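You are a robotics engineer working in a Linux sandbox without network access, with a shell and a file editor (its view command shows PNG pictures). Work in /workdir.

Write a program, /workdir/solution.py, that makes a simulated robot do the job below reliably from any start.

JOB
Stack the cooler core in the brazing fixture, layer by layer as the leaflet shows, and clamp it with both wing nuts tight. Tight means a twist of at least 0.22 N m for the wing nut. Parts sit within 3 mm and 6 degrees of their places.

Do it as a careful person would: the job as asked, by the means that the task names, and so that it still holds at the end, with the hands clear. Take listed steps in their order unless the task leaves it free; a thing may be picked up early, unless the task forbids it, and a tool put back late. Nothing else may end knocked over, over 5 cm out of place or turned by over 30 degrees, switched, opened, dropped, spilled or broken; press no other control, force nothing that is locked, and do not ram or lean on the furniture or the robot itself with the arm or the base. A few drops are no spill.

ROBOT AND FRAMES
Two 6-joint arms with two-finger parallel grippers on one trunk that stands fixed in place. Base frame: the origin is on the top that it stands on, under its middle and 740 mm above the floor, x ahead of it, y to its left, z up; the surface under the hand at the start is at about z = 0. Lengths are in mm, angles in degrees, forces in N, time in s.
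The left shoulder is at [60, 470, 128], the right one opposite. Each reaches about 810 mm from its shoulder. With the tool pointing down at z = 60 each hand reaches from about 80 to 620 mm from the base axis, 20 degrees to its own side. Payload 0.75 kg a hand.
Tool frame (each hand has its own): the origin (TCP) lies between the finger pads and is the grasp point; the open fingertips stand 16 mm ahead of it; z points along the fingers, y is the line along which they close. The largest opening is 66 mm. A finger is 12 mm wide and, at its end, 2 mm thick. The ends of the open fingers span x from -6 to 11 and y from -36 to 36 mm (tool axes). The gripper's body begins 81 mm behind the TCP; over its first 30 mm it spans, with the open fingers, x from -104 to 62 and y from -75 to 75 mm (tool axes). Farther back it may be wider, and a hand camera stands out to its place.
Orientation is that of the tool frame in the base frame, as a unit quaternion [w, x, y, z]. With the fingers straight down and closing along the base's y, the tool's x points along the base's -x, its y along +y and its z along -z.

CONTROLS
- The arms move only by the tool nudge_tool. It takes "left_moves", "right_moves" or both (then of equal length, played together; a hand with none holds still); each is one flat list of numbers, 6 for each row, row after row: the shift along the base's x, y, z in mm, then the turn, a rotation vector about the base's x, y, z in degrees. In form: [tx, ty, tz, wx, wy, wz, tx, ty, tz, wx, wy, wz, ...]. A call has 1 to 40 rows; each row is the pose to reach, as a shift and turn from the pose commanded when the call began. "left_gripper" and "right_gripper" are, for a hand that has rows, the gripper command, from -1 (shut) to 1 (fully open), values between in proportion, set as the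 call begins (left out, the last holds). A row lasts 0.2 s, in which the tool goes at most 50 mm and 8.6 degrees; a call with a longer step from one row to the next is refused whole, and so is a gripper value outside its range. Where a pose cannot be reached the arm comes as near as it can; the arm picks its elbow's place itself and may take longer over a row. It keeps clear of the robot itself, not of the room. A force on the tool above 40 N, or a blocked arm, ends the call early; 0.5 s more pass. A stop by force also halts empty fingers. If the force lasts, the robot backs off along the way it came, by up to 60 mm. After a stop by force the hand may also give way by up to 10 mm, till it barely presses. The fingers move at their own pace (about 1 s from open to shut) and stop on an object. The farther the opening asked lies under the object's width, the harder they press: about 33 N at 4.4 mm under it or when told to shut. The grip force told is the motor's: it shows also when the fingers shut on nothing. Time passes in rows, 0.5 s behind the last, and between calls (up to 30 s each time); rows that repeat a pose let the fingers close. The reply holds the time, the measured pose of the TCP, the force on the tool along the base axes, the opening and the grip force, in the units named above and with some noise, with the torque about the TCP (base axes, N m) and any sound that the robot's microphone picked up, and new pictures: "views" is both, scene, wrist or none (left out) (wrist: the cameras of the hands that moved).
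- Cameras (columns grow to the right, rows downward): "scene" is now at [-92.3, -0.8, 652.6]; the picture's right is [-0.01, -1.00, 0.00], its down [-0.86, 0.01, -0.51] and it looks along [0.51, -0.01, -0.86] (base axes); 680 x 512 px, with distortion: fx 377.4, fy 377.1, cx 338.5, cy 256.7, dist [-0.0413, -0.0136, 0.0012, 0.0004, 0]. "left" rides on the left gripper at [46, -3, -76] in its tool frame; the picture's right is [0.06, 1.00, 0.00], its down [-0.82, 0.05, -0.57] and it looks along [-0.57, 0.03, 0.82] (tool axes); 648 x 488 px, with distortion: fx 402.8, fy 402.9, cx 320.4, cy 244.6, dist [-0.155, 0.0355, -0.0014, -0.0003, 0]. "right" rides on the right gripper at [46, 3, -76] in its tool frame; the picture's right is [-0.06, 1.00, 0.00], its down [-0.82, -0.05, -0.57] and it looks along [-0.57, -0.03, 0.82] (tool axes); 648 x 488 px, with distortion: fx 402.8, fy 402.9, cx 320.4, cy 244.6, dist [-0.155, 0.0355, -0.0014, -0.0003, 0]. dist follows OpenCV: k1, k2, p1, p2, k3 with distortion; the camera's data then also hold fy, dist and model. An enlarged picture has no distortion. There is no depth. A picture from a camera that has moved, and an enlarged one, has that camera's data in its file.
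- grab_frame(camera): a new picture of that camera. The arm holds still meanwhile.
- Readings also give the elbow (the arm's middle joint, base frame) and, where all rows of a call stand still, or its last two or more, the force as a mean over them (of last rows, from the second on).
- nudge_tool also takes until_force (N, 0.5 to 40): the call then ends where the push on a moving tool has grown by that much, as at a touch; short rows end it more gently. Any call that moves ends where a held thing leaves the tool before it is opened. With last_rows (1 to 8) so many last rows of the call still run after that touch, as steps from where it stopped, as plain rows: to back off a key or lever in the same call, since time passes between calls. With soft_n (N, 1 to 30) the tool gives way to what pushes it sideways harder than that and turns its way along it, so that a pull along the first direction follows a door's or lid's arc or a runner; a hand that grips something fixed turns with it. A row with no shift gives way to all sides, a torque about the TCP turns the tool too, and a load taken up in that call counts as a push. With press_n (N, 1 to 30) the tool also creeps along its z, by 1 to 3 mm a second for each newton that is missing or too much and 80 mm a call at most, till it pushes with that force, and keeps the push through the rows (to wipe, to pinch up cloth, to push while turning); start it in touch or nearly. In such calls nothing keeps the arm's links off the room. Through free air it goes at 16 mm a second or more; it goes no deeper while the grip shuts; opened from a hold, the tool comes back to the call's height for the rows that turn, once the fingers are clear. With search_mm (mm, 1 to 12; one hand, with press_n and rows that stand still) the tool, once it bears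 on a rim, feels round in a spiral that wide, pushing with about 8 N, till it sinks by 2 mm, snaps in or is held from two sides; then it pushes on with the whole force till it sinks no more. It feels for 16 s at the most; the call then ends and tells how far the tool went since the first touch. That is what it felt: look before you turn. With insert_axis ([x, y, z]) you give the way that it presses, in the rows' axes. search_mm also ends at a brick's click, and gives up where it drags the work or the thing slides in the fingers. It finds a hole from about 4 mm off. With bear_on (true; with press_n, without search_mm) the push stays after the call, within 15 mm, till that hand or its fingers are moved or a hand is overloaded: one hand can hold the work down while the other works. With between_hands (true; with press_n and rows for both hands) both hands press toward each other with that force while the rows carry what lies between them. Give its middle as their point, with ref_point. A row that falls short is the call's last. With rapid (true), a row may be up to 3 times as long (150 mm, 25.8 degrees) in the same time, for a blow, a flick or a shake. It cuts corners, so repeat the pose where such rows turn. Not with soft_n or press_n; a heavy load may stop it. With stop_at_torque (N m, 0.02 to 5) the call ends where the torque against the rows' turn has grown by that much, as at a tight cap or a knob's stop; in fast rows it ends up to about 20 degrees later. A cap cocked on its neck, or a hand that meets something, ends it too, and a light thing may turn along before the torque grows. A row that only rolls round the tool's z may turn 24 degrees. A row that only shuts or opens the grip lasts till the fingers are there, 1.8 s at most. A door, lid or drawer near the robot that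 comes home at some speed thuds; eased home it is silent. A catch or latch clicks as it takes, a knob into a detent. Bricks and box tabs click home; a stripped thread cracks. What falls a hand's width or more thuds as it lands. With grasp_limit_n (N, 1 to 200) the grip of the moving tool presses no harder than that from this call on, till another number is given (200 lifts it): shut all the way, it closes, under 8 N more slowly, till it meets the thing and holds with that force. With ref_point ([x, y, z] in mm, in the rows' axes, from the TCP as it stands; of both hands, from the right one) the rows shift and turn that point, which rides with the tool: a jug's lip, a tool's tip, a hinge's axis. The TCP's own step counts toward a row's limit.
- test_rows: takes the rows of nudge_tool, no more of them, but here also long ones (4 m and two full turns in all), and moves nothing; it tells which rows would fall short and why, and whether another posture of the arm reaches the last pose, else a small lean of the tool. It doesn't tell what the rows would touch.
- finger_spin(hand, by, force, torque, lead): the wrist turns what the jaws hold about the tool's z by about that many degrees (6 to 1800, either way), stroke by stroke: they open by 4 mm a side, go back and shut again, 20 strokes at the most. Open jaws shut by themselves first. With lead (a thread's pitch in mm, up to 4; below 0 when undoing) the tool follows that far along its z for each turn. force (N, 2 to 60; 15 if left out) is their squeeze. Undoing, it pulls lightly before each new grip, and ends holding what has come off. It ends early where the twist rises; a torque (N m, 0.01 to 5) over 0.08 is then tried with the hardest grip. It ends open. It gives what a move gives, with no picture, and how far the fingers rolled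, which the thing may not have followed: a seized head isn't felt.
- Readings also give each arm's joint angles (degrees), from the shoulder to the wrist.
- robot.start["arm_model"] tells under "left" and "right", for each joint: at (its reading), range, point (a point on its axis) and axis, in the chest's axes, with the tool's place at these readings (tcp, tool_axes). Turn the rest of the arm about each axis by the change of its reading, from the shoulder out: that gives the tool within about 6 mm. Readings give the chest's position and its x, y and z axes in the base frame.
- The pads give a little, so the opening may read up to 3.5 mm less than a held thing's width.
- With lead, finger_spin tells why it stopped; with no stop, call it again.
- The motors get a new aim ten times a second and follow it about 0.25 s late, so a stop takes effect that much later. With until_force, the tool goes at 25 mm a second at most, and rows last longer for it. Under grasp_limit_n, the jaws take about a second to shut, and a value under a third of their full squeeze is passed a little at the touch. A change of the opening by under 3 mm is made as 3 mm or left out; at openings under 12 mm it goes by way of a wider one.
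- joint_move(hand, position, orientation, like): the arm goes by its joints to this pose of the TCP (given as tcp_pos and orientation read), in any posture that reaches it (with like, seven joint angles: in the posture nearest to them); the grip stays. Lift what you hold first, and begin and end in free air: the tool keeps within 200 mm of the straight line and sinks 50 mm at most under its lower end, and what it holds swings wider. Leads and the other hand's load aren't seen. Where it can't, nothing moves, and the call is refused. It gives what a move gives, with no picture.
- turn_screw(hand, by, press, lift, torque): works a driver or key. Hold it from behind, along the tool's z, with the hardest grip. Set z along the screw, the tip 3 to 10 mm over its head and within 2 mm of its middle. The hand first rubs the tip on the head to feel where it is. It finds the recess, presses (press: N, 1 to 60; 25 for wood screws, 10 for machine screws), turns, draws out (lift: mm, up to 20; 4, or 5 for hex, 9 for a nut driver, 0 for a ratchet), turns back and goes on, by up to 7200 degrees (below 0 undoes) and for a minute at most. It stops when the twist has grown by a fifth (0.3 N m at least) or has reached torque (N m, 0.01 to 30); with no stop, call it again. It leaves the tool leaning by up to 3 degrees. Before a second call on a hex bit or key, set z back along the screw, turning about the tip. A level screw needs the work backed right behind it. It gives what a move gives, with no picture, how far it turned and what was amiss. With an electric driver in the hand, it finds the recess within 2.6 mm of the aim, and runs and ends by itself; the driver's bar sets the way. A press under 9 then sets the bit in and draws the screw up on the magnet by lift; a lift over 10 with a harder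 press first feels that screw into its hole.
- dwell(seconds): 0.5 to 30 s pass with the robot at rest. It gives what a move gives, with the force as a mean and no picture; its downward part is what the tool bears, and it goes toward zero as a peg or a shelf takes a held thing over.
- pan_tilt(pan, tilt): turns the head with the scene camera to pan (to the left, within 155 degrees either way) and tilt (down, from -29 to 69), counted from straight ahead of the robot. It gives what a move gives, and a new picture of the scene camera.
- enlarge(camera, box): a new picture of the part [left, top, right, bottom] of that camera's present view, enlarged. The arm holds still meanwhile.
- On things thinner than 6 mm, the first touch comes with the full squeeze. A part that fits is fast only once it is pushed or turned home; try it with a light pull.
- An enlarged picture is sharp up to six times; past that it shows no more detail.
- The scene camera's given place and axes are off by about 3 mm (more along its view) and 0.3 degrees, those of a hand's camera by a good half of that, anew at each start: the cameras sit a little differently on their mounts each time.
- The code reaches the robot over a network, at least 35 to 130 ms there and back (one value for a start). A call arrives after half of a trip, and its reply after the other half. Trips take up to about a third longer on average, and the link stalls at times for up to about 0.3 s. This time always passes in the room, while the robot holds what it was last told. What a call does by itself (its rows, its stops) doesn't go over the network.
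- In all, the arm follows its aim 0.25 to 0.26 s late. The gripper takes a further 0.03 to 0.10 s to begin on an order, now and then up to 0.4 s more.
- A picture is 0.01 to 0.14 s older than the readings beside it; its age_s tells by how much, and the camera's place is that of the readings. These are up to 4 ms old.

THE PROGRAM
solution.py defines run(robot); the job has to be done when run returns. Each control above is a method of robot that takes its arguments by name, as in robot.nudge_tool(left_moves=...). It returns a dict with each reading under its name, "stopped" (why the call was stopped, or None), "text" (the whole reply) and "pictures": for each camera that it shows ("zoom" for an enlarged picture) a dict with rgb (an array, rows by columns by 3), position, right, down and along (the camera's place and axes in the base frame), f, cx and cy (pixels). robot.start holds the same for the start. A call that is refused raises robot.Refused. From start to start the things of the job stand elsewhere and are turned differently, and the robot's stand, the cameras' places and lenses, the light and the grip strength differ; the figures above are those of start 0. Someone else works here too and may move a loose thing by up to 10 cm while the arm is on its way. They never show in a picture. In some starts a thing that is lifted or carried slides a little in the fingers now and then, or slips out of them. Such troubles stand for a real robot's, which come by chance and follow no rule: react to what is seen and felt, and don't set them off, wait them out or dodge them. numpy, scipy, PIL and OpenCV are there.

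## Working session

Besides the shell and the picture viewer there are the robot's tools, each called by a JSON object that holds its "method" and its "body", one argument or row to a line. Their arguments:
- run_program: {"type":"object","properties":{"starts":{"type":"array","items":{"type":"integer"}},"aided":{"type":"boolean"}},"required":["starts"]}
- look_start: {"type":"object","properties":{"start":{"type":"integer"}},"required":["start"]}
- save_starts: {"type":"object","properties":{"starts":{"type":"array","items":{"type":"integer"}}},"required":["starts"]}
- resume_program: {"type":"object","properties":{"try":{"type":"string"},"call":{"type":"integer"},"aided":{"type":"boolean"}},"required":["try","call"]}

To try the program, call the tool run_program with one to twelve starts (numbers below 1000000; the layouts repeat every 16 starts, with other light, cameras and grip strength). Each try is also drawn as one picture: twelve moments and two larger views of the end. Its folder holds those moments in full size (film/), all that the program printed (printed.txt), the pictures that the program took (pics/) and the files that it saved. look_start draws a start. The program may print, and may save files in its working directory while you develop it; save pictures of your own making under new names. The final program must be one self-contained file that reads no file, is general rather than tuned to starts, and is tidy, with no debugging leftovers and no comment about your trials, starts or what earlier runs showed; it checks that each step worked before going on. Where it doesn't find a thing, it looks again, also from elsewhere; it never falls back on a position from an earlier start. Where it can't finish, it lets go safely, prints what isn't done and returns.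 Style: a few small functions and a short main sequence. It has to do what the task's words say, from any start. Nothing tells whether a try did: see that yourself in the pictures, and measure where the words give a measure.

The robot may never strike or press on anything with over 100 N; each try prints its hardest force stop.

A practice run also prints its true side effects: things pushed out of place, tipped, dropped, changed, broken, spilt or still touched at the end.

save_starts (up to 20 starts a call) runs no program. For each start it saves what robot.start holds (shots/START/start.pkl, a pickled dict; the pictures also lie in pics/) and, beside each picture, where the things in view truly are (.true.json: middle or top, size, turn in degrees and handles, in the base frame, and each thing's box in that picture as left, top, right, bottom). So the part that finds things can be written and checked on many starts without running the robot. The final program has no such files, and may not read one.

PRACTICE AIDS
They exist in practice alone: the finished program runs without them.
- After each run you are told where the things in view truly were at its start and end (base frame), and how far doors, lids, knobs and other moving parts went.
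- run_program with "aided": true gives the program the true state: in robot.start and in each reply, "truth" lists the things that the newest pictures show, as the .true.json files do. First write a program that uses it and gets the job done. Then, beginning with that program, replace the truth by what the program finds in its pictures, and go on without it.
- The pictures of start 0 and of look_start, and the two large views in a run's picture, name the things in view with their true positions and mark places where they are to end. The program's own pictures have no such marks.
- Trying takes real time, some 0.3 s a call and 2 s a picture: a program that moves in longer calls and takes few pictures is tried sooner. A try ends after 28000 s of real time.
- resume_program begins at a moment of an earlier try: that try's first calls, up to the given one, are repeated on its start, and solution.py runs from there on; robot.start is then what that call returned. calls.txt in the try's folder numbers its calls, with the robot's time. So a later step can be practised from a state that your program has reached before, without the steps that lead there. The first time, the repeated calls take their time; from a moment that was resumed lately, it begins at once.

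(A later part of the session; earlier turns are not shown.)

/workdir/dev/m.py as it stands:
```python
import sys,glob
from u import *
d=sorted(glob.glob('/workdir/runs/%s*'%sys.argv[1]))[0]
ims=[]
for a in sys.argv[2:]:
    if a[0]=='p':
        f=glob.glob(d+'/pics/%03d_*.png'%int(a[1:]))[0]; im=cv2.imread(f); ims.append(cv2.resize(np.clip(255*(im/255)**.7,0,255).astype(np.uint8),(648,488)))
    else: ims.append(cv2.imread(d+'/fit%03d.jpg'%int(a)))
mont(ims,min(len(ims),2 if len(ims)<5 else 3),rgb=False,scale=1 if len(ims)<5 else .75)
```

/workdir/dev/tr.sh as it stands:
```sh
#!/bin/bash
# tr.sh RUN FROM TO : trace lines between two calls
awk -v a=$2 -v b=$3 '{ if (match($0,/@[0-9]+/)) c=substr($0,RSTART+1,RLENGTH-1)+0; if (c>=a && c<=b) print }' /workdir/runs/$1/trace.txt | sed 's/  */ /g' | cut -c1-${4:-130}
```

```bash
cd /workdir; dev/tr.sh 039_start229 135 345 150
```

```text
 fit 33 @135 check_grip/hand short bar q 1.00/107 s 1.00 x [ 0.5 -0.2 0. 0.1 1.2 -0.1]
 trim z100 [-0.4 0. -0.3 -0.1 0. -0. ] @136
 fit 34 @137 check_grip/hand short bar q 0.98/107 s 0.98 x [-0. -0. -0. 0. 0.2 -0. ]
 fit 35 @137 check_aim/hand fixture q 0.94/342 s 0.68 x [-0.1 0. -0. 0. 0. -0. ]
 trim z100 [ 0.2 0.4 -0.1 -0.2 -0.1 -0. ] @138
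 lower z19 [ 0.3 -0.6 0.5 -0.1 -0.1 0.1] @139
 trim z19 [ 0.3 -0.6 0.5 -0.1 -0.1 0.1] @139
 fit 36 @148 stack_part/head short bar q 0.98/82 s 0.98 x [-0.1 0.5 0.1 0.1 0.3 -0.1]
== wide fin @148 t296
 take left wide fin [138.8 300.9 0. ] yaw 18 hold [0. 0. 1.5] lean 0 cost 0.0 to [264.9 -25.5 20.8] @150 t296
 fit 37 @152 take_bearings q 0.90/78 s 0.72 x [ 0. -0.1 0.2 0.1 0. 0. ]
 lower z32 [ 0.5 0.2 0.1 -0.1 -0.1 0. ] @153
 fin 38 @154 look_at/hand wide fin True [1.1 0.4 0. 0. 0. 0. ]
 top 10.0
 @157 nudge_tool stopped: None left hand out of reach, approached as far as the arm can: row 1 (row 1: the arm would meet the robot's body; short by 5
 lower z2 [ 0.4 -0.2 3.5 -0.2 0.1 0.2] @157
 trim z5 [ 0.4 -0.2 0. -0.2 0.1 0.2] @157
TROUBLE @158 t315 Trouble: the jaws closed to 66 mm on the wide fin.
survey @170 t325 missing []
== wide fin @170 t325
 take left wide fin [138.8 300.9 0. ] yaw 18 hold [0. 0. 1.5] lean 0 cost 0.0 to [264.9 -25.5 20.8] @170 t325
 fit 39 @172 take_bearings q 0.00/0 s 0.00 x [0. 0. 0. 0. 0. 0.]
 lower z32 [-1.1 -1.1 0.7 -0.1 0.3 0.4] @173
 fin 40 @174 look_at/hand wide fin True [0.8 2.7 0. 0. 0. 0. ]
 top 10.0
 @177 nudge_tool stopped: None left hand out of reach, approached as far as the arm can: row 1 (row 1: the arm would meet the robot's body; short by 6
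 lower z2 [-1.4 -0.7 3.5 -0.2 -0. 0.4] @177
 trim z5 [-1.4 -0.5 0.1 -0.2 -0. 0.5] @180
 took gap 53.8 force 9.8 @181 t350
 trim z103 [-1.7 3.4 -9.4 0.6 -1.1 0.3] @190
 fin 41 @191 check_aim/head wide fin True [-0.9 -5.3 0. -0. 0. -2. ]
 trim z103 [ 0.3 -0.1 -0.8 -0.1 -0.7 -0.1] @195
 fin 42 @196 check_aim/head wide fin True [-0.4 -5.3 0. -0. -0. -0.5]
 trim z103 [-0.3 -0.3 -1.3 -0.4 -0.6 -0.1] @200
 lower z24 [-0.7 -0.7 0.7 -0.2 -0.1 0.1] @201
 lower z23 [-0.3 -1. 1.3 -0. 0.2 0.1] @202
 FIXTURE MOVED [ 1.3 0.6 -0. -0. 0. 0.1]
 fin 43 @211 stack_part/head wide fin True [1.5 1.5 0. 0. 0. 0. ]
== short bar @211 t409
 take left short bar [111.5 117.3 0. ] yaw 51 hold [-3. 0. 1.9] lean 5 cost 0.3 to [265.7 41.8 20.8] @211 t409
 fit 44 @214 take_bearings q 0.88/168 s 0.86 x [-0.1 -0.9 -0.6 0. -0. 0.1]
 lower z32 [ -1.2 -14.3 6.8 -0.8 0.4 0.3] @216
 fit 45 @217 look_at/hand short bar q 0.88/79 s 0.87 x [-0.1 0.4 -0. -0. 0. 0.1]
 top 10.0
TROUBLE @220 t429 Trouble: the left hand met something 10 mm too early.
survey @233 t443 missing []
== short bar @233 t443
 take left short bar [111.5 117.3 0. ] yaw 51 hold [-3. 0. 1.9] lean 5 cost 0.3 to [265.7 41.8 20.8] @233 t443
 fit 46 @236 take_bearings q 0.79/192 s 0.74 x [ 0.4 -0.2 -0.1 -0. 0. 0. ]
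 lower z32 [ 0.7 -7.6 6. -1. -0. -0.1] @238
 fit 47 @239 look_at/hand short bar q 0.89/81 s 0.88 x [-1. -3.1 -0. -0. 0. 3.2]
 top 10.0
TROUBLE @242 t464 Trouble: the left hand met something 7 mm too early.
survey @255 t478 missing []
== short bar @255 t478
 take left short bar [111.5 117.3 0. ] yaw 51 hold [-3. 0. 1.9] lean 5 cost 0.3 to [265.7 41.8 20.8] @255 t478
 fit 48 @258 take_bearings q 0.73/178 s 0.63 x [ 0. -0.2 -0.1 0. 0. 0. ]
 lower z32 [ 0.2 1.5 -0.5 0. -0. 0.2] @259
 fit 49 @260 look_at/hand short bar q 0.83/87 s 0.81 x [-1.8 -7.1 0.1 -0. 0. 6. ]
 lower z32 [-0.1 -3.9 3.5 -0.4 -0. -0.1] @261
 fit 50 @262 look_at/hand short bar q 0.88/83 s 0.86 x [ 0.2 0.3 -0.3 -0. 0. 0. ]
 top 9.8
TROUBLE @266 t501 Trouble: the left hand met something 5 mm too early.
survey @279 t514 missing []
== short bar @279 t514
 take left short bar [160.4 -85.5 0. ] yaw -126 hold [-3. 0. 1.9] lean 5 cost 0.3 to [265.7 41.8 20.8] @279 t514
 fit 51 @283 take_bearings q 0.90/183 s 0.87 x [ 0.7 -0.3 -0.6 0. 0. 0. ]
 lower z32 [-0.8 1.8 -4.9 0.5 0. -0. ] @284
 fit 52 @285 look_at/hand short bar q 1.00/88 s 0.99 x [ 1.9 0.3 0.3 -0. 0.1 -0.2]
 top 10.3
TROUBLE @289 t540 Trouble: the left hand met something 9 mm too early.
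survey @303 t557 missing []
== short bar @303 t557
 take left short bar [160.4 -85.5 0. ] yaw -126 hold [-3. 0. 1.9] lean 5 cost 0.3 to [265.7 41.8 20.8] @303 t557
 fit 53 @307 take_bearings q 0.91/181 s 0.91 x [ 0.2 -0.4 -0.3 0.1 0. 0. ]
 lower z32 [-1. 1.2 2.9 -0.2 -0.1 -0.3] @308
 fit 54 @309 look_at/hand short bar q 0.99/83 s 0.98 x [ 1.7 0.4 0.2 0. 0. -0.2]
 top 10.2
TROUBLE @313 t581 Trouble: the left hand met something 6 mm too early.
survey @327 t599 missing []
== short bar @327 t599
 take left short bar [160.4 -85.5 0. ] yaw -126 hold [-3. 0. 1.9] lean 5 cost 0.3 to [265.7 41.8 20.8] @327 t599
 fit 55 @331 take_bearings q 0.89/151 s 0.87 x [ 0. -0.4 -0.3 0.1 -0. -0. ]
 lower z32 [-1.1 1.6 -1.8 0.4 0.1 -0.1] @332
 fit 56 @333 look_at/hand short bar q 0.98/86 s 0.90 x [ 1.7 0.3 0.2 0. 0. -0.2]
 top 10.2
 lower z2 [ 0.3 -1.7 3. -0.5 0.2 0.4] @337
 trim z5 [ 0.2 -0.4 -0.2 -0.2 0.1 0.1] @339
 took gap 52.9 force 21.5 @340 t628
 fit 57 @344 check_grip/hand short bar q 0.95/104 s 0.94 x [ 0.1 0.5 -0.2 0.1 0.7 -0.2]
```

```bash
cd /workdir; dev/tr.sh 039_start230 1130 1380 150 | head -120; dev/tr.sh 039_start231 570 710 150
```

```text
 fit 101 @1136 stack_part/head short bar q 1.00/84 s 0.99 x [ 0.6 1.8 0.2 -0.1 -0.3 0. ]
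== thick plate @1136 t1122
 take right thick plate [ 512.5 -203.9 12. ] yaw 88 hold [ 0. 0. -4.1] lean 5 cost 0.3 to [262. 72.3 58.3] @1136 t1122
 fit 102 @1139 take_bearings q 0.99/187 s 0.97 x [-0.1 0.6 -0.2 -0.1 -0. 0. ]
 lower z38 [-0.2 0.2 1.8 0.3 -0.2 0.2] @1140
 fit 103 @1141 look_at/hand thick plate q 1.00/129 s 0.99 x [ 0.8 0. -1.5 0. -0. -0. ]
 top 15.5
 lower z6 [ 1.1 -1.5 1.7 0. -0.1 -0. ] @1143
 trim z8 [-0.5 0.1 0. 0.5 0.4 0.1] @1144
 took gap 53.4 force 23.2 @1145 t1140
 fit 104 @1151 check_grip/hand thick plate q 1.00/143 s 0.99 x [ 0.8 -0.1 -0.1 -0.3 -0.1 -0. ]
 trim z101 [-0.2 0.6 1.9 0.3 0. -0. ] @1156
 fit 105 @1157 check_grip/hand thick plate q 1.00/144 s 0.99 x [ 0.1 0. 0. -0.1 0. -0. ]
 fit 106 @1158 check_aim/head thick plate q 1.00/164 s 1.00 x [-1. 0.9 -0.1 -0.4 -0.3 0. ]
 trim z101 [ 0.6 -0.5 0.3 -0.4 0.8 -0. ] @1162
 fit 107 @1163 check_grip/hand thick plate q 1.00/144 s 0.99 x [ 1. -0.9 0.1 0.2 0.3 -0. ]
 fit 108 @1164 check_aim/head thick plate q 1.00/165 s 1.00 x [-0.6 1.1 0. -0.3 -0.3 0. ]
 trim z101 [-0. 0.2 1.9 0. 1.3 -0.1] @1168
 lower z51 [ 0.3 1. 4.9 0.5 -0.2 0.2] @1171
 fit 109 @1181 stack_part/head thick plate q 0.83/248 s 0.36 x [-2.8 5.3 1.1 -0. 1.4 -3. ]
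TROUBLE @1181 t1203 Trouble: the thick plate does not lie in its place.
 hunt thick plate [268.9 79.2 52.7] ypr [86. 0.4 -0. ] @1183 t1203
 hunt thick plate [262.7 73.3 62. ] ypr [-89.2 7.1 -1.3] @1190 t1223
 fit 110 @1190 track_down q 0.95/570 s 0.93 x [ 0.1 -0.3 -0.2 0.2 -0.2 -0.5]
 tracked thick plate [262.4 73.2 61.8] ypr [-89.8 6.9 -1.1] @1190 t1223
survey @1201 t1246 missing []
== thick plate @1201 t1246
 take left thick plate [262.3 73.5 59.4] yaw -90 hold [ 0. 0. -4.5] lean 0 cost 0.0 to [262. 72.3 58.3] @1201 t1246
 fit 111 @1204 take_bearings q 0.81/275 s 0.62 x [-0.2 -0.2 -0.1 0. -0. -0. ]
 lower z85 [-0.1 1.2 1.3 -0. 0.1 -0. ] @1205
 fit 112 @1206 look_at/hand thick plate q 1.00/134 s 0.98 x [ 0.1 0.4 -1.1 1.1 -0.6 -0. ]
 top 63.3
 lower z54 [-1. 1.5 -0.3 -0.1 0.1 -0. ] @1208
 trim z54 [-0.2 -0.1 -0.3 -0.5 -0.1 -0. ] @1209
 took gap 53.4 force 23.0 @1210 t1265
 fit 113 @1214 check_grip/hand thick plate q 1.00/149 s 0.99 x [-0. -0.1 0.4 0.1 -0.1 0. ]
 trim z98 [ 0.2 -0.3 -0.6 -0.1 -0.1 -0.2] @1215
 fit 114 @1216 check_grip/hand thick plate q 1.00/149 s 0.99 x [ 0.3 -0. -0.1 0. 0.1 -0. ]
 fit 115 @1217 check_aim/head thick plate q 1.00/157 s 1.00 x [-0.7 0.1 -0.1 -0.4 0.1 -0.1]
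 trim z98 [ 0.2 0.2 -1.2 0.1 0.3 -0.2] @1217
 lower z51 [-0.3 0.7 1.4 0. -0.1 -0. ] @1218
 fit 116 @1227 stack_part/head thick plate q 0.99/228 s 0.99 x [-0.5 -0.3 -0.4 -1.1 0.3 0.3]
== graphite block @1227 t1292
 take left graphite block [420. 124. 0.] yaw 2 hold [0. 0. 1.5] lean 0 cost 0.0 to [262. 72.3 58.8] @1227 t1292
 fit 117 @1230 take_bearings q 0.99/171 s 0.98 x [ 0.1 0. 0.1 -0. 0. -0. ]
 lower z32 [-0.4 1. -2.5 0. 0. -0.2] @1231
 fit 118 @1232 look_at/hand graphite block q 0.99/131 s 0.99 x [-0.4 -0.3 0.1 -0. 0. -0.1]
 top 10.1
 lower z2 [-0.8 0.4 -0.5 -0. -0. -0.1] @1234
 trim z2 [-0.8 0.4 -0.5 -0. -0. -0.1] @1234
 took gap 53.4 force 22.6 @1235 t1309
 fit 119 @1240 check_grip/hand graphite block q 1.00/143 s 0.99 x [ 0. -0.1 0.4 0. -0.1 0. ]
 trim z99 [ 0.1 -0.1 1.4 -0.2 -0.1 0.1] @1241
 fit 120 @1242 check_grip/hand graphite block q 1.00/143 s 0.99 x [0. 0. 0. 0. 0. 0.]
 fit 121 @1243 check_aim/head graphite block q 0.99/179 s 0.95 x [ 0. -0. -0.3 -0.2 0.1 -0. ]
 trim z99 [ 0.2 -0.1 1.1 -0.1 0.1 0. ] @1243
 lower z56 [ 0.9 -0.3 1.5 -0.3 -0.2 -0.1] @1244
 fit 122 @1253 stack_part/head graphite block q 0.99/240 s 0.98 x [ 0.6 0.4 0.1 -0.4 0.3 0.1]
== pressure bar @1253 t1341
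 take left pressure bar [607.4 200.3 0. ] yaw 92 hold [35. 0. 4.7] lean 11 cost 18.6 SLIDE to [466. 341.8 0. ] @1253 t1341
 fit 123 @1256 take_bearings q 0.98/87 s 0.97 x [-0.3 0.1 -0.1 0. -0. -0. ]
 lower z35 [-1. 0.2 -0.1 -0.1 -0.1 -0.2] @1257
 fit 124 @1258 look_at/hand pressure bar q 0.89/168 s 0.85 x [ 0.2 1.2 -0.2 -0. 0. -0. ]
 fit 125 @1258 look_at/hand pressure bar q 0.96/170 s 0.96 x [ 0.5 0.7 -0.6 -0. 0. 0.3]
 top 9.4
 lower z4 [-0.3 1.3 1.4 -0.1 -0. 0.1] @1260
 trim z5 [ 0.7 -0. 0.3 -0.5 -0.3 0.1] @1262
 took gap 28.4 force 23.1 @1265 t1381
 take left pressure bar [466.9 340. 0. ] yaw 92 hold [0. 0. 1.5] lean 0 cost 0.0 to [262. 72.3 68.8] @1269 t1388
 fit 126 @1271 take_bearings q 0.94/84 s 0.88 x [-0.1 0.2 -0. -0. -0. -0. ]
 lower z32 [ 0.9 -0.1 0.5 -0.2 -0.2 -0.3] @1272
 fit 127 @1273 look_at/hand pressure bar q 0.99/146 s 0.95 x [ 0.6 0.3 -0.5 0. 0.1 -0.1]
 top 9.5
 lower z1 [ 0. 0.2 1.3 -0.1 0. -0.4] @1275
 trim z2 [ 0. 0.2 0. -0.1 0. -0.4] @1275
 took gap 27.8 force 22.7 @1276 t1398
 fit 128 @1282 check_grip/hand pressure bar q 0.99/165 s 0.97 x [-1.8 -0.3 0.6 0.1 -0.4 0.4]
 trim z101 [-0. -0.1 1.5 -0.5 -0.2 -0.1] @1284
 fit 129 @1285 check_grip/hand pressure bar q 0.98/161 s 0.94 x [-0. -0. 0.1 -0. 0. -0. ]
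 fit 130 @1286 check_aim/head pressure bar q 1.00/210 s 1.00 x [ 0. 0.2 0.1 -0.1 0.3 -0.1]
 trim z100 [-0.1 -0.4 1.5 -0.2 -0.1 -0.2] @1286
TROUBLE @1287 t1421 Trouble: the left hand met something 21 mm too early.
 lower z32 [ 0.2 0.8 -0.9 -0.1 0.1 0.2] @1293
 lower z2 [ 0. 0. -0.7 -0. 0.2 0.1] @1294
survey @1309 t1456 missing []
== pressure bar @1309 t1456
 take left pressure bar [466.9 340.1 0. ] yaw 93 hold [0. 0. 1.5] lean 0 cost 0.0 to [262. 72.3 68.8] @1309 t1456
 fit 131 @1312 take_bearings q 0.85/85 s 0.26 x [ 0.2 0.1 0. -0. 0. -0. ]
 lower z32 [ 0.5 -1.6 1. -0.1 -0.1 0. ] @1313
 fit 132 @1314 look_at/hand pressure bar q 0.99/146 s 0.92 x [-0.7 0.2 -0.4 0. 0.1 -0.3]
 top 9.6
 lower z1 [ 0.2 -1.1 -0. -0.1 -0.2 -0.1] @1316
 trim z1 [-0. -1. -0. 0.1 -0.2 0.1] @1317
 took gap 27.8 force 22.9 @1318 t1474
 fit 133 @1324 check_grip/hand pressure bar q 0.98/164 s 0.97 x [-1.3 -0.3 0.4 0.1 -0.4 0. ]
 trim z99 [-1.4 -0.5 0. 0.6 -0.1 -0.3] @1329
 fit 134 @1330 check_grip/hand pressure bar q 0.98/165 s 0.94 x [-0.2 0. 0.2 0. 0. -0. ]
 fit 135 @1331 check_aim/head pressure bar q 1.00/211 s 1.00 x [-0.1 0.2 0.3 -0.1 0.3 -0.1]
 trim z99 [ 0.2 -0.2 0.2 0.9 -0.3 -0. ] @1332
 fit 136 @1333 check_grip/hand pressure bar q 0.98/164 s 0.94 x [ 0. -0.2 -0.3 0. -0.3 0.1]
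 fit 137 @1334 check_aim/head pressure bar q 1.00/212 s 1.00 x [-0.1 -0. 0.2 -0. 0.3 -0.1]
 trim z99 [ 0. -0. 0.2 0.9 -0.3 0.1] @1335
TROUBLE @1336 t1505 Trouble: the left hand met something 21 mm too early.
 lower z31 [ 0.6 1. -0.2 0.1 -0. 0.1] @1342
 lower z1 [-0. 0.5 1. -0.1 0.1 -0. ] @1343
survey @1358 t1540 missing []
== pressure bar @1358 t1540
 take left pressure bar [466.8 340.8 0. ] yaw 93 hold [0. 0. 1.5] lean 0 cost 0.0 to [262. 72.3 68.8] @1358 t1540
 fit 138 @1361 take_bearings q 0.83/83 s 0.11 x [-0.3 0. -0. -0. -0. -0. ]
 lower z32 [-0. 1.1 -1.1 0.1 0.2 -0. ] @1362
 fit 139 @1363 look_at/hand pressure bar q 0.99/147 s 0.91 x [-0.8 0.7 -0.3 0. 0.1 0. ]
 top 8.3
 lower z-0 [-0.2 -1.3 1.1 -0. -0. -0.1] @1365
 trim z1 [-0.1 -0.9 0. 0.3 -0.1 -0. ] @1366
 took gap 27.8 force 22.8 @1367 t1558
 fit 140 @1373 check_grip/hand pressure bar q 0.92/164 s 0.84 x [-2.9 -0.3 1.4 0.2 -0.3 0.1]
 trim z100 [ 0. -0.1 1.8 0.4 -0.4 0. ] @1376
 fit 141 @1377 check_grip/hand pressure bar q 0.98/164 s 0.94 x [-0.4 0. 0.2 -0. 0.1 -0. ]
 fit 142 @1378 check_aim/head pressure bar q 1.00/211 s 1.00 x [ 0.1 -0. 0.2 -0.1 0.4 -0.1]
 trim z99 [-0.5 -0.5 -1.1 -0.7 0.4 0.1] @571
 fit 110 @572 check_grip/hand thick plate q 1.00/148 s 0.97 x [ 0.7 -0.3 0.3 0.2 -0.2 0.1]
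 fit 111 @573 check_aim/head thick plate q 1.00/165 s 0.99 x [-0.8 0.2 -0.3 -0.1 0.1 -0.2]
 trim z99 [-0.2 -0. -0.6 -0.6 0.2 0.1] @575
 lower z51 [ 0.6 1.4 4.2 0.2 -0.2 -0.3] @578
 fit 112 @588 stack_part/head thick plate q 0.98/227 s 0.93 x [ 0.1 -0.3 0.2 -1.7 0.6 0.2]
== graphite block @588 t1161
 take left graphite block [381.6 106.9 0. ] yaw 77 hold [0. 0. 1.5] lean 0 cost 0.0 to [264. 68.9 58.8] @588 t1161
 fit 113 @591 take_bearings q 0.94/447 s 0.92 x [ 0. 0.1 -0.4 0. -0. -0. ]
 lower z32 [ 0.2 -0.4 1.5 -0.1 -0.3 -0.1] @592
 fit 114 @593 look_at/hand graphite block q 0.99/127 s 0.99 x [-0.8 0.6 0.1 -0. 0. -0.1]
 top 10.1
 lower z2 [-0. -0.2 -0.9 -0. -0. -0. ] @595
 trim z2 [-0. -0.2 -0.9 -0. -0. -0. ] @595
 took gap 53.6 force 22.7 @596 t1177
 fit 115 @602 check_grip/hand graphite block q 0.99/141 s 0.95 x [ 1. -0.2 -3.7 -0.1 0.1 0. ]
 trim z102 [-0.2 0.1 0.1 0.4 0.2 -0. ] @604
 fit 116 @605 check_grip/hand graphite block q 1.00/141 s 0.99 x [-0.3 -0.1 -0.5 -0. -0.5 0.2]
 fit 117 @606 check_aim/head graphite block q 1.00/198 s 1.00 x [ 0.2 -0.2 -0. -0. 0.3 -0.1]
 trim z103 [ 0.1 -0.4 -0.5 0.1 0.1 -0. ] @606
 lower z60 [ 0.1 -0.4 4.7 -0.3 -0.2 -0. ] @608
 fit 118 @617 stack_part/head graphite block q 0.94/229 s 0.89 x [ 0.5 4. 0.7 0.5 -1.4 2.1]
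TROUBLE @617 t1217 Trouble: the graphite block does not lie in its place.
 hunt graphite block [267.8 67.9 61.1] ypr [-87.9 -1. -1. ] @619 t1217
 hunt graphite block [264.7 67.9 66.2] ypr [-89.8 -4.5 -1. ] @626 t1237
 fit 119 @626 track_down q 0.93/603 s 0.92 x [-0.3 0.1 -0.3 0.9 -0.3 -0.1]
 tracked graphite block [264.7 68.2 65.9] ypr [-89.9 -4.9 -0.1] @626 t1237
survey @637 t1262 missing []
== graphite block @637 t1262
 take left graphite block [264.7 67.7 60.9] yaw -90 hold [0. 0. 1.5] lean 0 cost 0.0 to [264. 68.9 58.8] @637 t1262
 fit 120 @640 take_bearings q 0.51/255 s 0.36 x [-0.3 -0.3 -0. 0. -0.1 -0.1]
 lower z92 [ 0.1 3. -1.4 0.1 0. -0. ] @641
 fit 121 @642 look_at/hand graphite block q 1.00/130 s 0.99 x [-0.2 0.3 0.9 -0.1 0. -0.1]
 top 71.8
 lower z63 [-0.3 -0.1 1.2 -0.1 -0.2 -0. ] @644
 trim z64 [-0.3 -0.1 -0. -0.1 -0.2 -0. ] @644
 took gap 53.6 force 22.2 @645 t1279
 fit 122 @649 check_grip/hand graphite block q 0.97/140 s 0.86 x [-0.3 -0.3 -0.9 0.1 -0.6 0.2]
 trim z101 [ 0.1 -0.4 -0.6 -0.1 0.6 0.1] @652
 fit 123 @653 check_grip/hand graphite block q 1.00/141 s 0.99 x [-0. 0. -0. -0. 0.1 -0. ]
 fit 124 @654 check_aim/head graphite block q 1.00/199 s 1.00 x [ 0.1 -0.4 -0.5 -0.1 0.1 0. ]
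 trim z102 [-0.1 0.1 0.4 0.2 0.6 0. ] @655
TROUBLE @656 t1296 Trouble: the left hand met something 17 mm too early.
 lower z34 [ 3.2 -1.7 0.8 -0.3 -0.2 -0. ] @662
 lower z4 [ 0.7 -0.2 0.9 -0.1 0.1 0. ] @664
survey @679 t1333 missing []
== graphite block @679 t1333
 take left graphite block [381.2 106.1 0. ] yaw 77 hold [0. 0. 1.5] lean 0 cost 0.0 to [264. 68.9 58.8] @679 t1333
 fit 125 @682 take_bearings q 0.91/446 s 0.90 x [-0. 0.2 -0.3 -0. -0. 0. ]
 lower z32 [ 1.9 0.1 -0.6 -0.1 -0.1 0.1] @683
 fit 126 @684 look_at/hand graphite block q 0.99/127 s 0.99 x [-0.6 0.7 0.2 -0. 0. 0.1]
 top 9.9
 lower z1 [-0.8 -0.5 -1. 0.1 0.2 -0. ] @686
 trim z1 [-0.8 -0.5 -1. 0.1 0.2 -0. ] @686
 took gap 53.6 force 23.0 @687 t1351
 fit 127 @693 check_grip/hand graphite block q 1.00/143 s 0.99 x [ 0.7 -0.2 0.1 -0.1 -0.1 0. ]
 trim z99 [-0.3 0.3 -0.1 0.1 -0.1 -0.1] @697
 fit 128 @698 check_grip/hand graphite block q 1.00/142 s 0.99 x [-0.2 -0.1 -0.4 -0. -0.4 0.2]
 fit 129 @699 check_aim/head graphite block q 1.00/179 s 1.00 x [ 0.3 -0.2 -0.2 -0.2 0.3 -0.2]
 trim z100 [-0.2 -0.2 -0.6 -0. -0. -0.1] @699
 lower z56 [-0.3 0.4 -0.4 0.3 0.1 0.1] @700
 fit 130 @709 stack_part/head graphite block q 1.00/236 s 1.00 x [-0.5 -0.4 -0.9 -0.2 -0.4 -0.1]
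== pressure bar @709 t1392
 take left pressure bar [491.9 89.7 0. ] yaw -89 hold [0. 0. 3.3] lean 20 cost 4.0 to [264. 68.9 68.8] @709 t1392
```

```bash
cd /workdir/dev; cat e11.py; python3 e11.py 039_start229 211 222; python3 e11.py 039_start229 281 291; python3 e11.py 039_start229 329 341; ls ../runs/039_start229 | head -30 | tr '\n' ' '; ls ../runs/039_start229/film
```

```text
from d import *
L=load(sys.argv[1]); a,b=int(sys.argv[2]),int(sys.argv[3])
for i in range(a,min(b+1,len(L))):
    n,k,r,_=L[i]
    for h in('left','right'):
        if h+'_moves' in k:
            R=np.array(k[h+'_moves']).reshape(-1,6)
            print(i,h[0],len(R),'last',R[-1],'| pos',r[h+'_tcp_pos'],'F',r[h+'_wrist_force'],'T',r[h+'_torque'],'gap',r[h+'_finger_gap'],r[h+'_grasp_force'],r['stopped'] or '')
    if n!='nudge_tool': print(i,n,k if n!='joint_move' else '')
211 enlarge {'camera': 'scene', 'box': [292, 227, 412, 317]}
212 l 20 last [ -71.09 -383.65  -99.55    0.57    2.07   48.2 ] | pos [160.5, 137.8, 174.8] F [-1.4, 6.4, -1.3] T [0.23, 0.08, 0.0] gap 64.5 0.0 
213 l 9 last [-57.71 -10.03 -21.75   2.16  -0.13   4.5 ] | pos [103.7, 121.1, 149.2] F [1.1, -6.3, 0.4] T [-0.23, -0.03, 0.03] gap 64.5 0.1 
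214 grab_frame {'camera': 'left'}
215 l 11 last [  2.75 -23.97 -92.82  -0.43  -0.72   0.41] | pos [105.4, 104.9, 51.2] F [-0.4, 2.5, -2.5] T [-0.19, 0.02, 0.0] gap 64.5 0.1 
216 l 6 last [ 0. -0.  0. -0.  0. -0.] | pos [105.0, 105.2, 50.7] F [0.5, 2.9, -3.7] T [-0.22, 0.04, -0.01] gap 64.5 0.1 
217 grab_frame {'camera': 'left'}
218 l 6 last [ -0.17  -0.53 -12.39  -0.01  -0.03   0.2 ] | pos [104.8, 104.5, 40.0] F [0.4, 2.7, -2.4] T [-0.19, 0.01, 0.0] gap 64.5 0.0 
219 l 10 last [  1.38  -0.34 -17.59  -0.4   -0.32  -0.17] | pos [105.0, 104.3, 22.1] F [-0.9, 2.0, -3.6] T [-0.24, -0.04, -0.06] gap 64.5 0.1 
220 l 8 last [-0. -0.  0.  0. -0.  0.] | pos [105.2, 104.4, 24.1] F [0.1, 4.5, -1.9] T [-0.18, 0.02, 0.01] gap 64.5 0.0 
221 l 14 last [ -2.33  -8.79 103.49  -1.61   0.42  -0.13] | pos [104.4, 89.5, 131.7] F [0.7, -2.1, 0.7] T [-0.06, 0.03, 0.0] gap 64.5 0.0 
222 l 7 last [20.7  17.34 20.03 -2.18 -0.15  0.1 ] | pos [123.8, 109.9, 148.1] F [-1.2, 4.0, -3.8] T [-0.24, 0.02, -0.05] gap 64.5 0.0 
281 l 20 last [-240.77 -367.4  -125.87   -3.03   -1.64  -64.85] | pos [152.0, -89.3, 143.4] F [-2.7, 11.6, -2.3] T [0.15, 0.07, -0.03] gap 65.9 0.1 
282 l 5 last [-2.34  7.2   2.06  1.15  0.15 -0.07] | pos [149.3, -86.3, 135.8] F [1.7, -10.3, 2.5] T [-0.16, 0.02, -0.03] gap 65.9 0.1 
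283 grab_frame {'camera': 'left'}
284 l 10 last [  9.53  -1.66 -91.41   0.2    0.04   0.41] | pos [156.3, -82.0, 40.0] F [-2.1, 5.4, -2.9] T [-0.2, -0.07, 0.04] gap 65.9 0.0 
285 grab_frame {'camera': 'left'}
286 l 5 last [ -0.79  -2.09 -11.56   0.04  -0.04  -0.11] | pos [157.5, -87.2, 32.6] F [2.1, -8.6, 0.8] T [-0.09, 0.01, -0.01] gap 65.9 0.2 
287 l 8 last [ -0.34   0.23 -17.68   0.07   0.02  -0.02] | pos [156.4, -85.6, 23.8] F [-2.4, 11.7, 0.1] T [-0.19, -0.1, 0.05] gap 65.9 0.1 
288 l 6 last [ 0.  0. -0. -0. -0.  0.] | pos [157.8, -88.3, 18.6] F [4.5, -16.1, 5.1] T [0.27, 0.14, 0.02] gap 65.3 0.1 
289 l 5 last [-0.  0. -0. -0. -0.  0.] | pos [156.4, -85.5, 24.6] F [-3.1, 11.8, -0.4] T [-0.14, -0.03, 0.02] gap 65.9 0.0 
290 l 14 last [ -0.8    2.8  100.03  -0.53  -0.01  -0.49] | pos [156.9, -86.0, 103.6] F [4.7, -16.3, 0.7] T [-0.07, -0.02, 0.0] gap 65.9 0.2 
291 l 7 last [ 0.06 10.73 23.93  0.95  0.06 -0.15] | pos [156.2, -76.4, 142.2] F [2.1, -8.8, 3.2] T [0.02, 0.01, 0.02] gap 65.9 0.0 
329 l 20 last [-237.83 -365.41 -122.27   -3.03   -1.65  -64.81] | pos [148.9, -86.4, 150.9] F [-0.9, 9.4, -1.2] T [0.21, 0.01, -0.04] gap 65.9 0.2 
330 l 5 last [-1.17  4.29  1.19  0.66  0.06  0.08] | pos [146.8, -86.0, 148.2] F [1.4, -4.3, 2.5] T [-0.18, -0.05, 0.02] gap 65.9 0.1 
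331 grab_frame {'camera': 'left'}
332 l 11 last [ 10.68  -1.78 -96.51   0.62   0.04   0.44] | pos [155.8, -82.2, 43.5] F [-1.7, 7.1, -2.6] T [-0.21, 0.02, 0.01] gap 65.9 0.1 
333 grab_frame {'camera': 'left'}
334 l 5 last [ -0.64  -1.88 -11.72   0.03  -0.04  -0.17] | pos [155.8, -83.5, 32.0] F [-1.4, 7.7, -1.9] T [-0.12, 0.0, 0.01] gap 65.9 0.1 
335 l 8 last [  0.36  -1.24 -17.32  -0.12   0.     0.11] | pos [155.7, -84.0, 18.7] F [-0.5, 3.7, -0.7] T [0.15, 0.09, 0.01] gap 65.9 0.0 
336 l 5 last [ 0.  0. -0. -0. -0.  0.] | pos [156.6, -87.3, 18.8] F [-0.1, -0.2, -0.7] T [-0.22, -0.03, -0.02] gap 65.9 0.0 
337 l 5 last [ 0. -0.  0.  0.  0. -0.] | pos [156.7, -86.8, 18.5] F [1.0, -8.9, 2.9] T [0.3, 0.18, 0.05] gap 65.7 0.0 
338 l 5 last [ 0.01  0.09  2.92 -0.09  0.28 -0.02] | pos [156.9, -86.1, 18.7] F [-0.2, -1.9, -1.3] T [-0.21, -0.01, 0.07] gap 65.9 0.0 
339 l 5 last [ 0.06  0.04  0.27 -0.04 -0.03  0.01] | pos [156.5, -85.5, 18.3] F [0.4, -1.0, -1.5] T [-0.24, -0.05, 0.05] gap 65.9 0.0 
340 l 2 last [0. 0. 0. 0. 0. 0.] | pos [156.4, -85.0, 18.3] F [0.8, -4.0, 0.1] T [0.2, 0.1, 0.02] gap 52.9 21.5 
341 l 8 last [-0.27  0.9  29.98 -0.04 -0.06  0.03] | pos [156.2, -84.7, 44.2] F [2.4, -11.9, -0.2] T [0.21, 0.08, -0.03] gap 52.9 22.0 
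calls.txt film film.png fit001.jpg fit002.jpg fit003.jpg fit004.jpg fit005.jpg fit006.jpg fit007.jpg fit008.jpg fit009.jpg fit010.jpg fit011.jpg fit012.jpg fit013.jpg fit014.jpg fit015.jpg fit016.jpg fit017.jpg fit018.jpg fit019.jpg fit020.jpg fit021.jpg fit022.jpg fit023.jpg fit024.jpg fit025.jpg fit026.jpg fit027.jpg 00_0s.png
01_117s.png
02_293s.png
03_557s.png
04_778s.png
05_1095s.png
06_1350s.png
07_1616s.png
08_1804s.png
09_1936s.png
10_2199s.png
11_2491s.png
```

```bash
cd /workdir/dev; python3 m.py 039_start229 44 45 51 52
```

```text
(no output)
```

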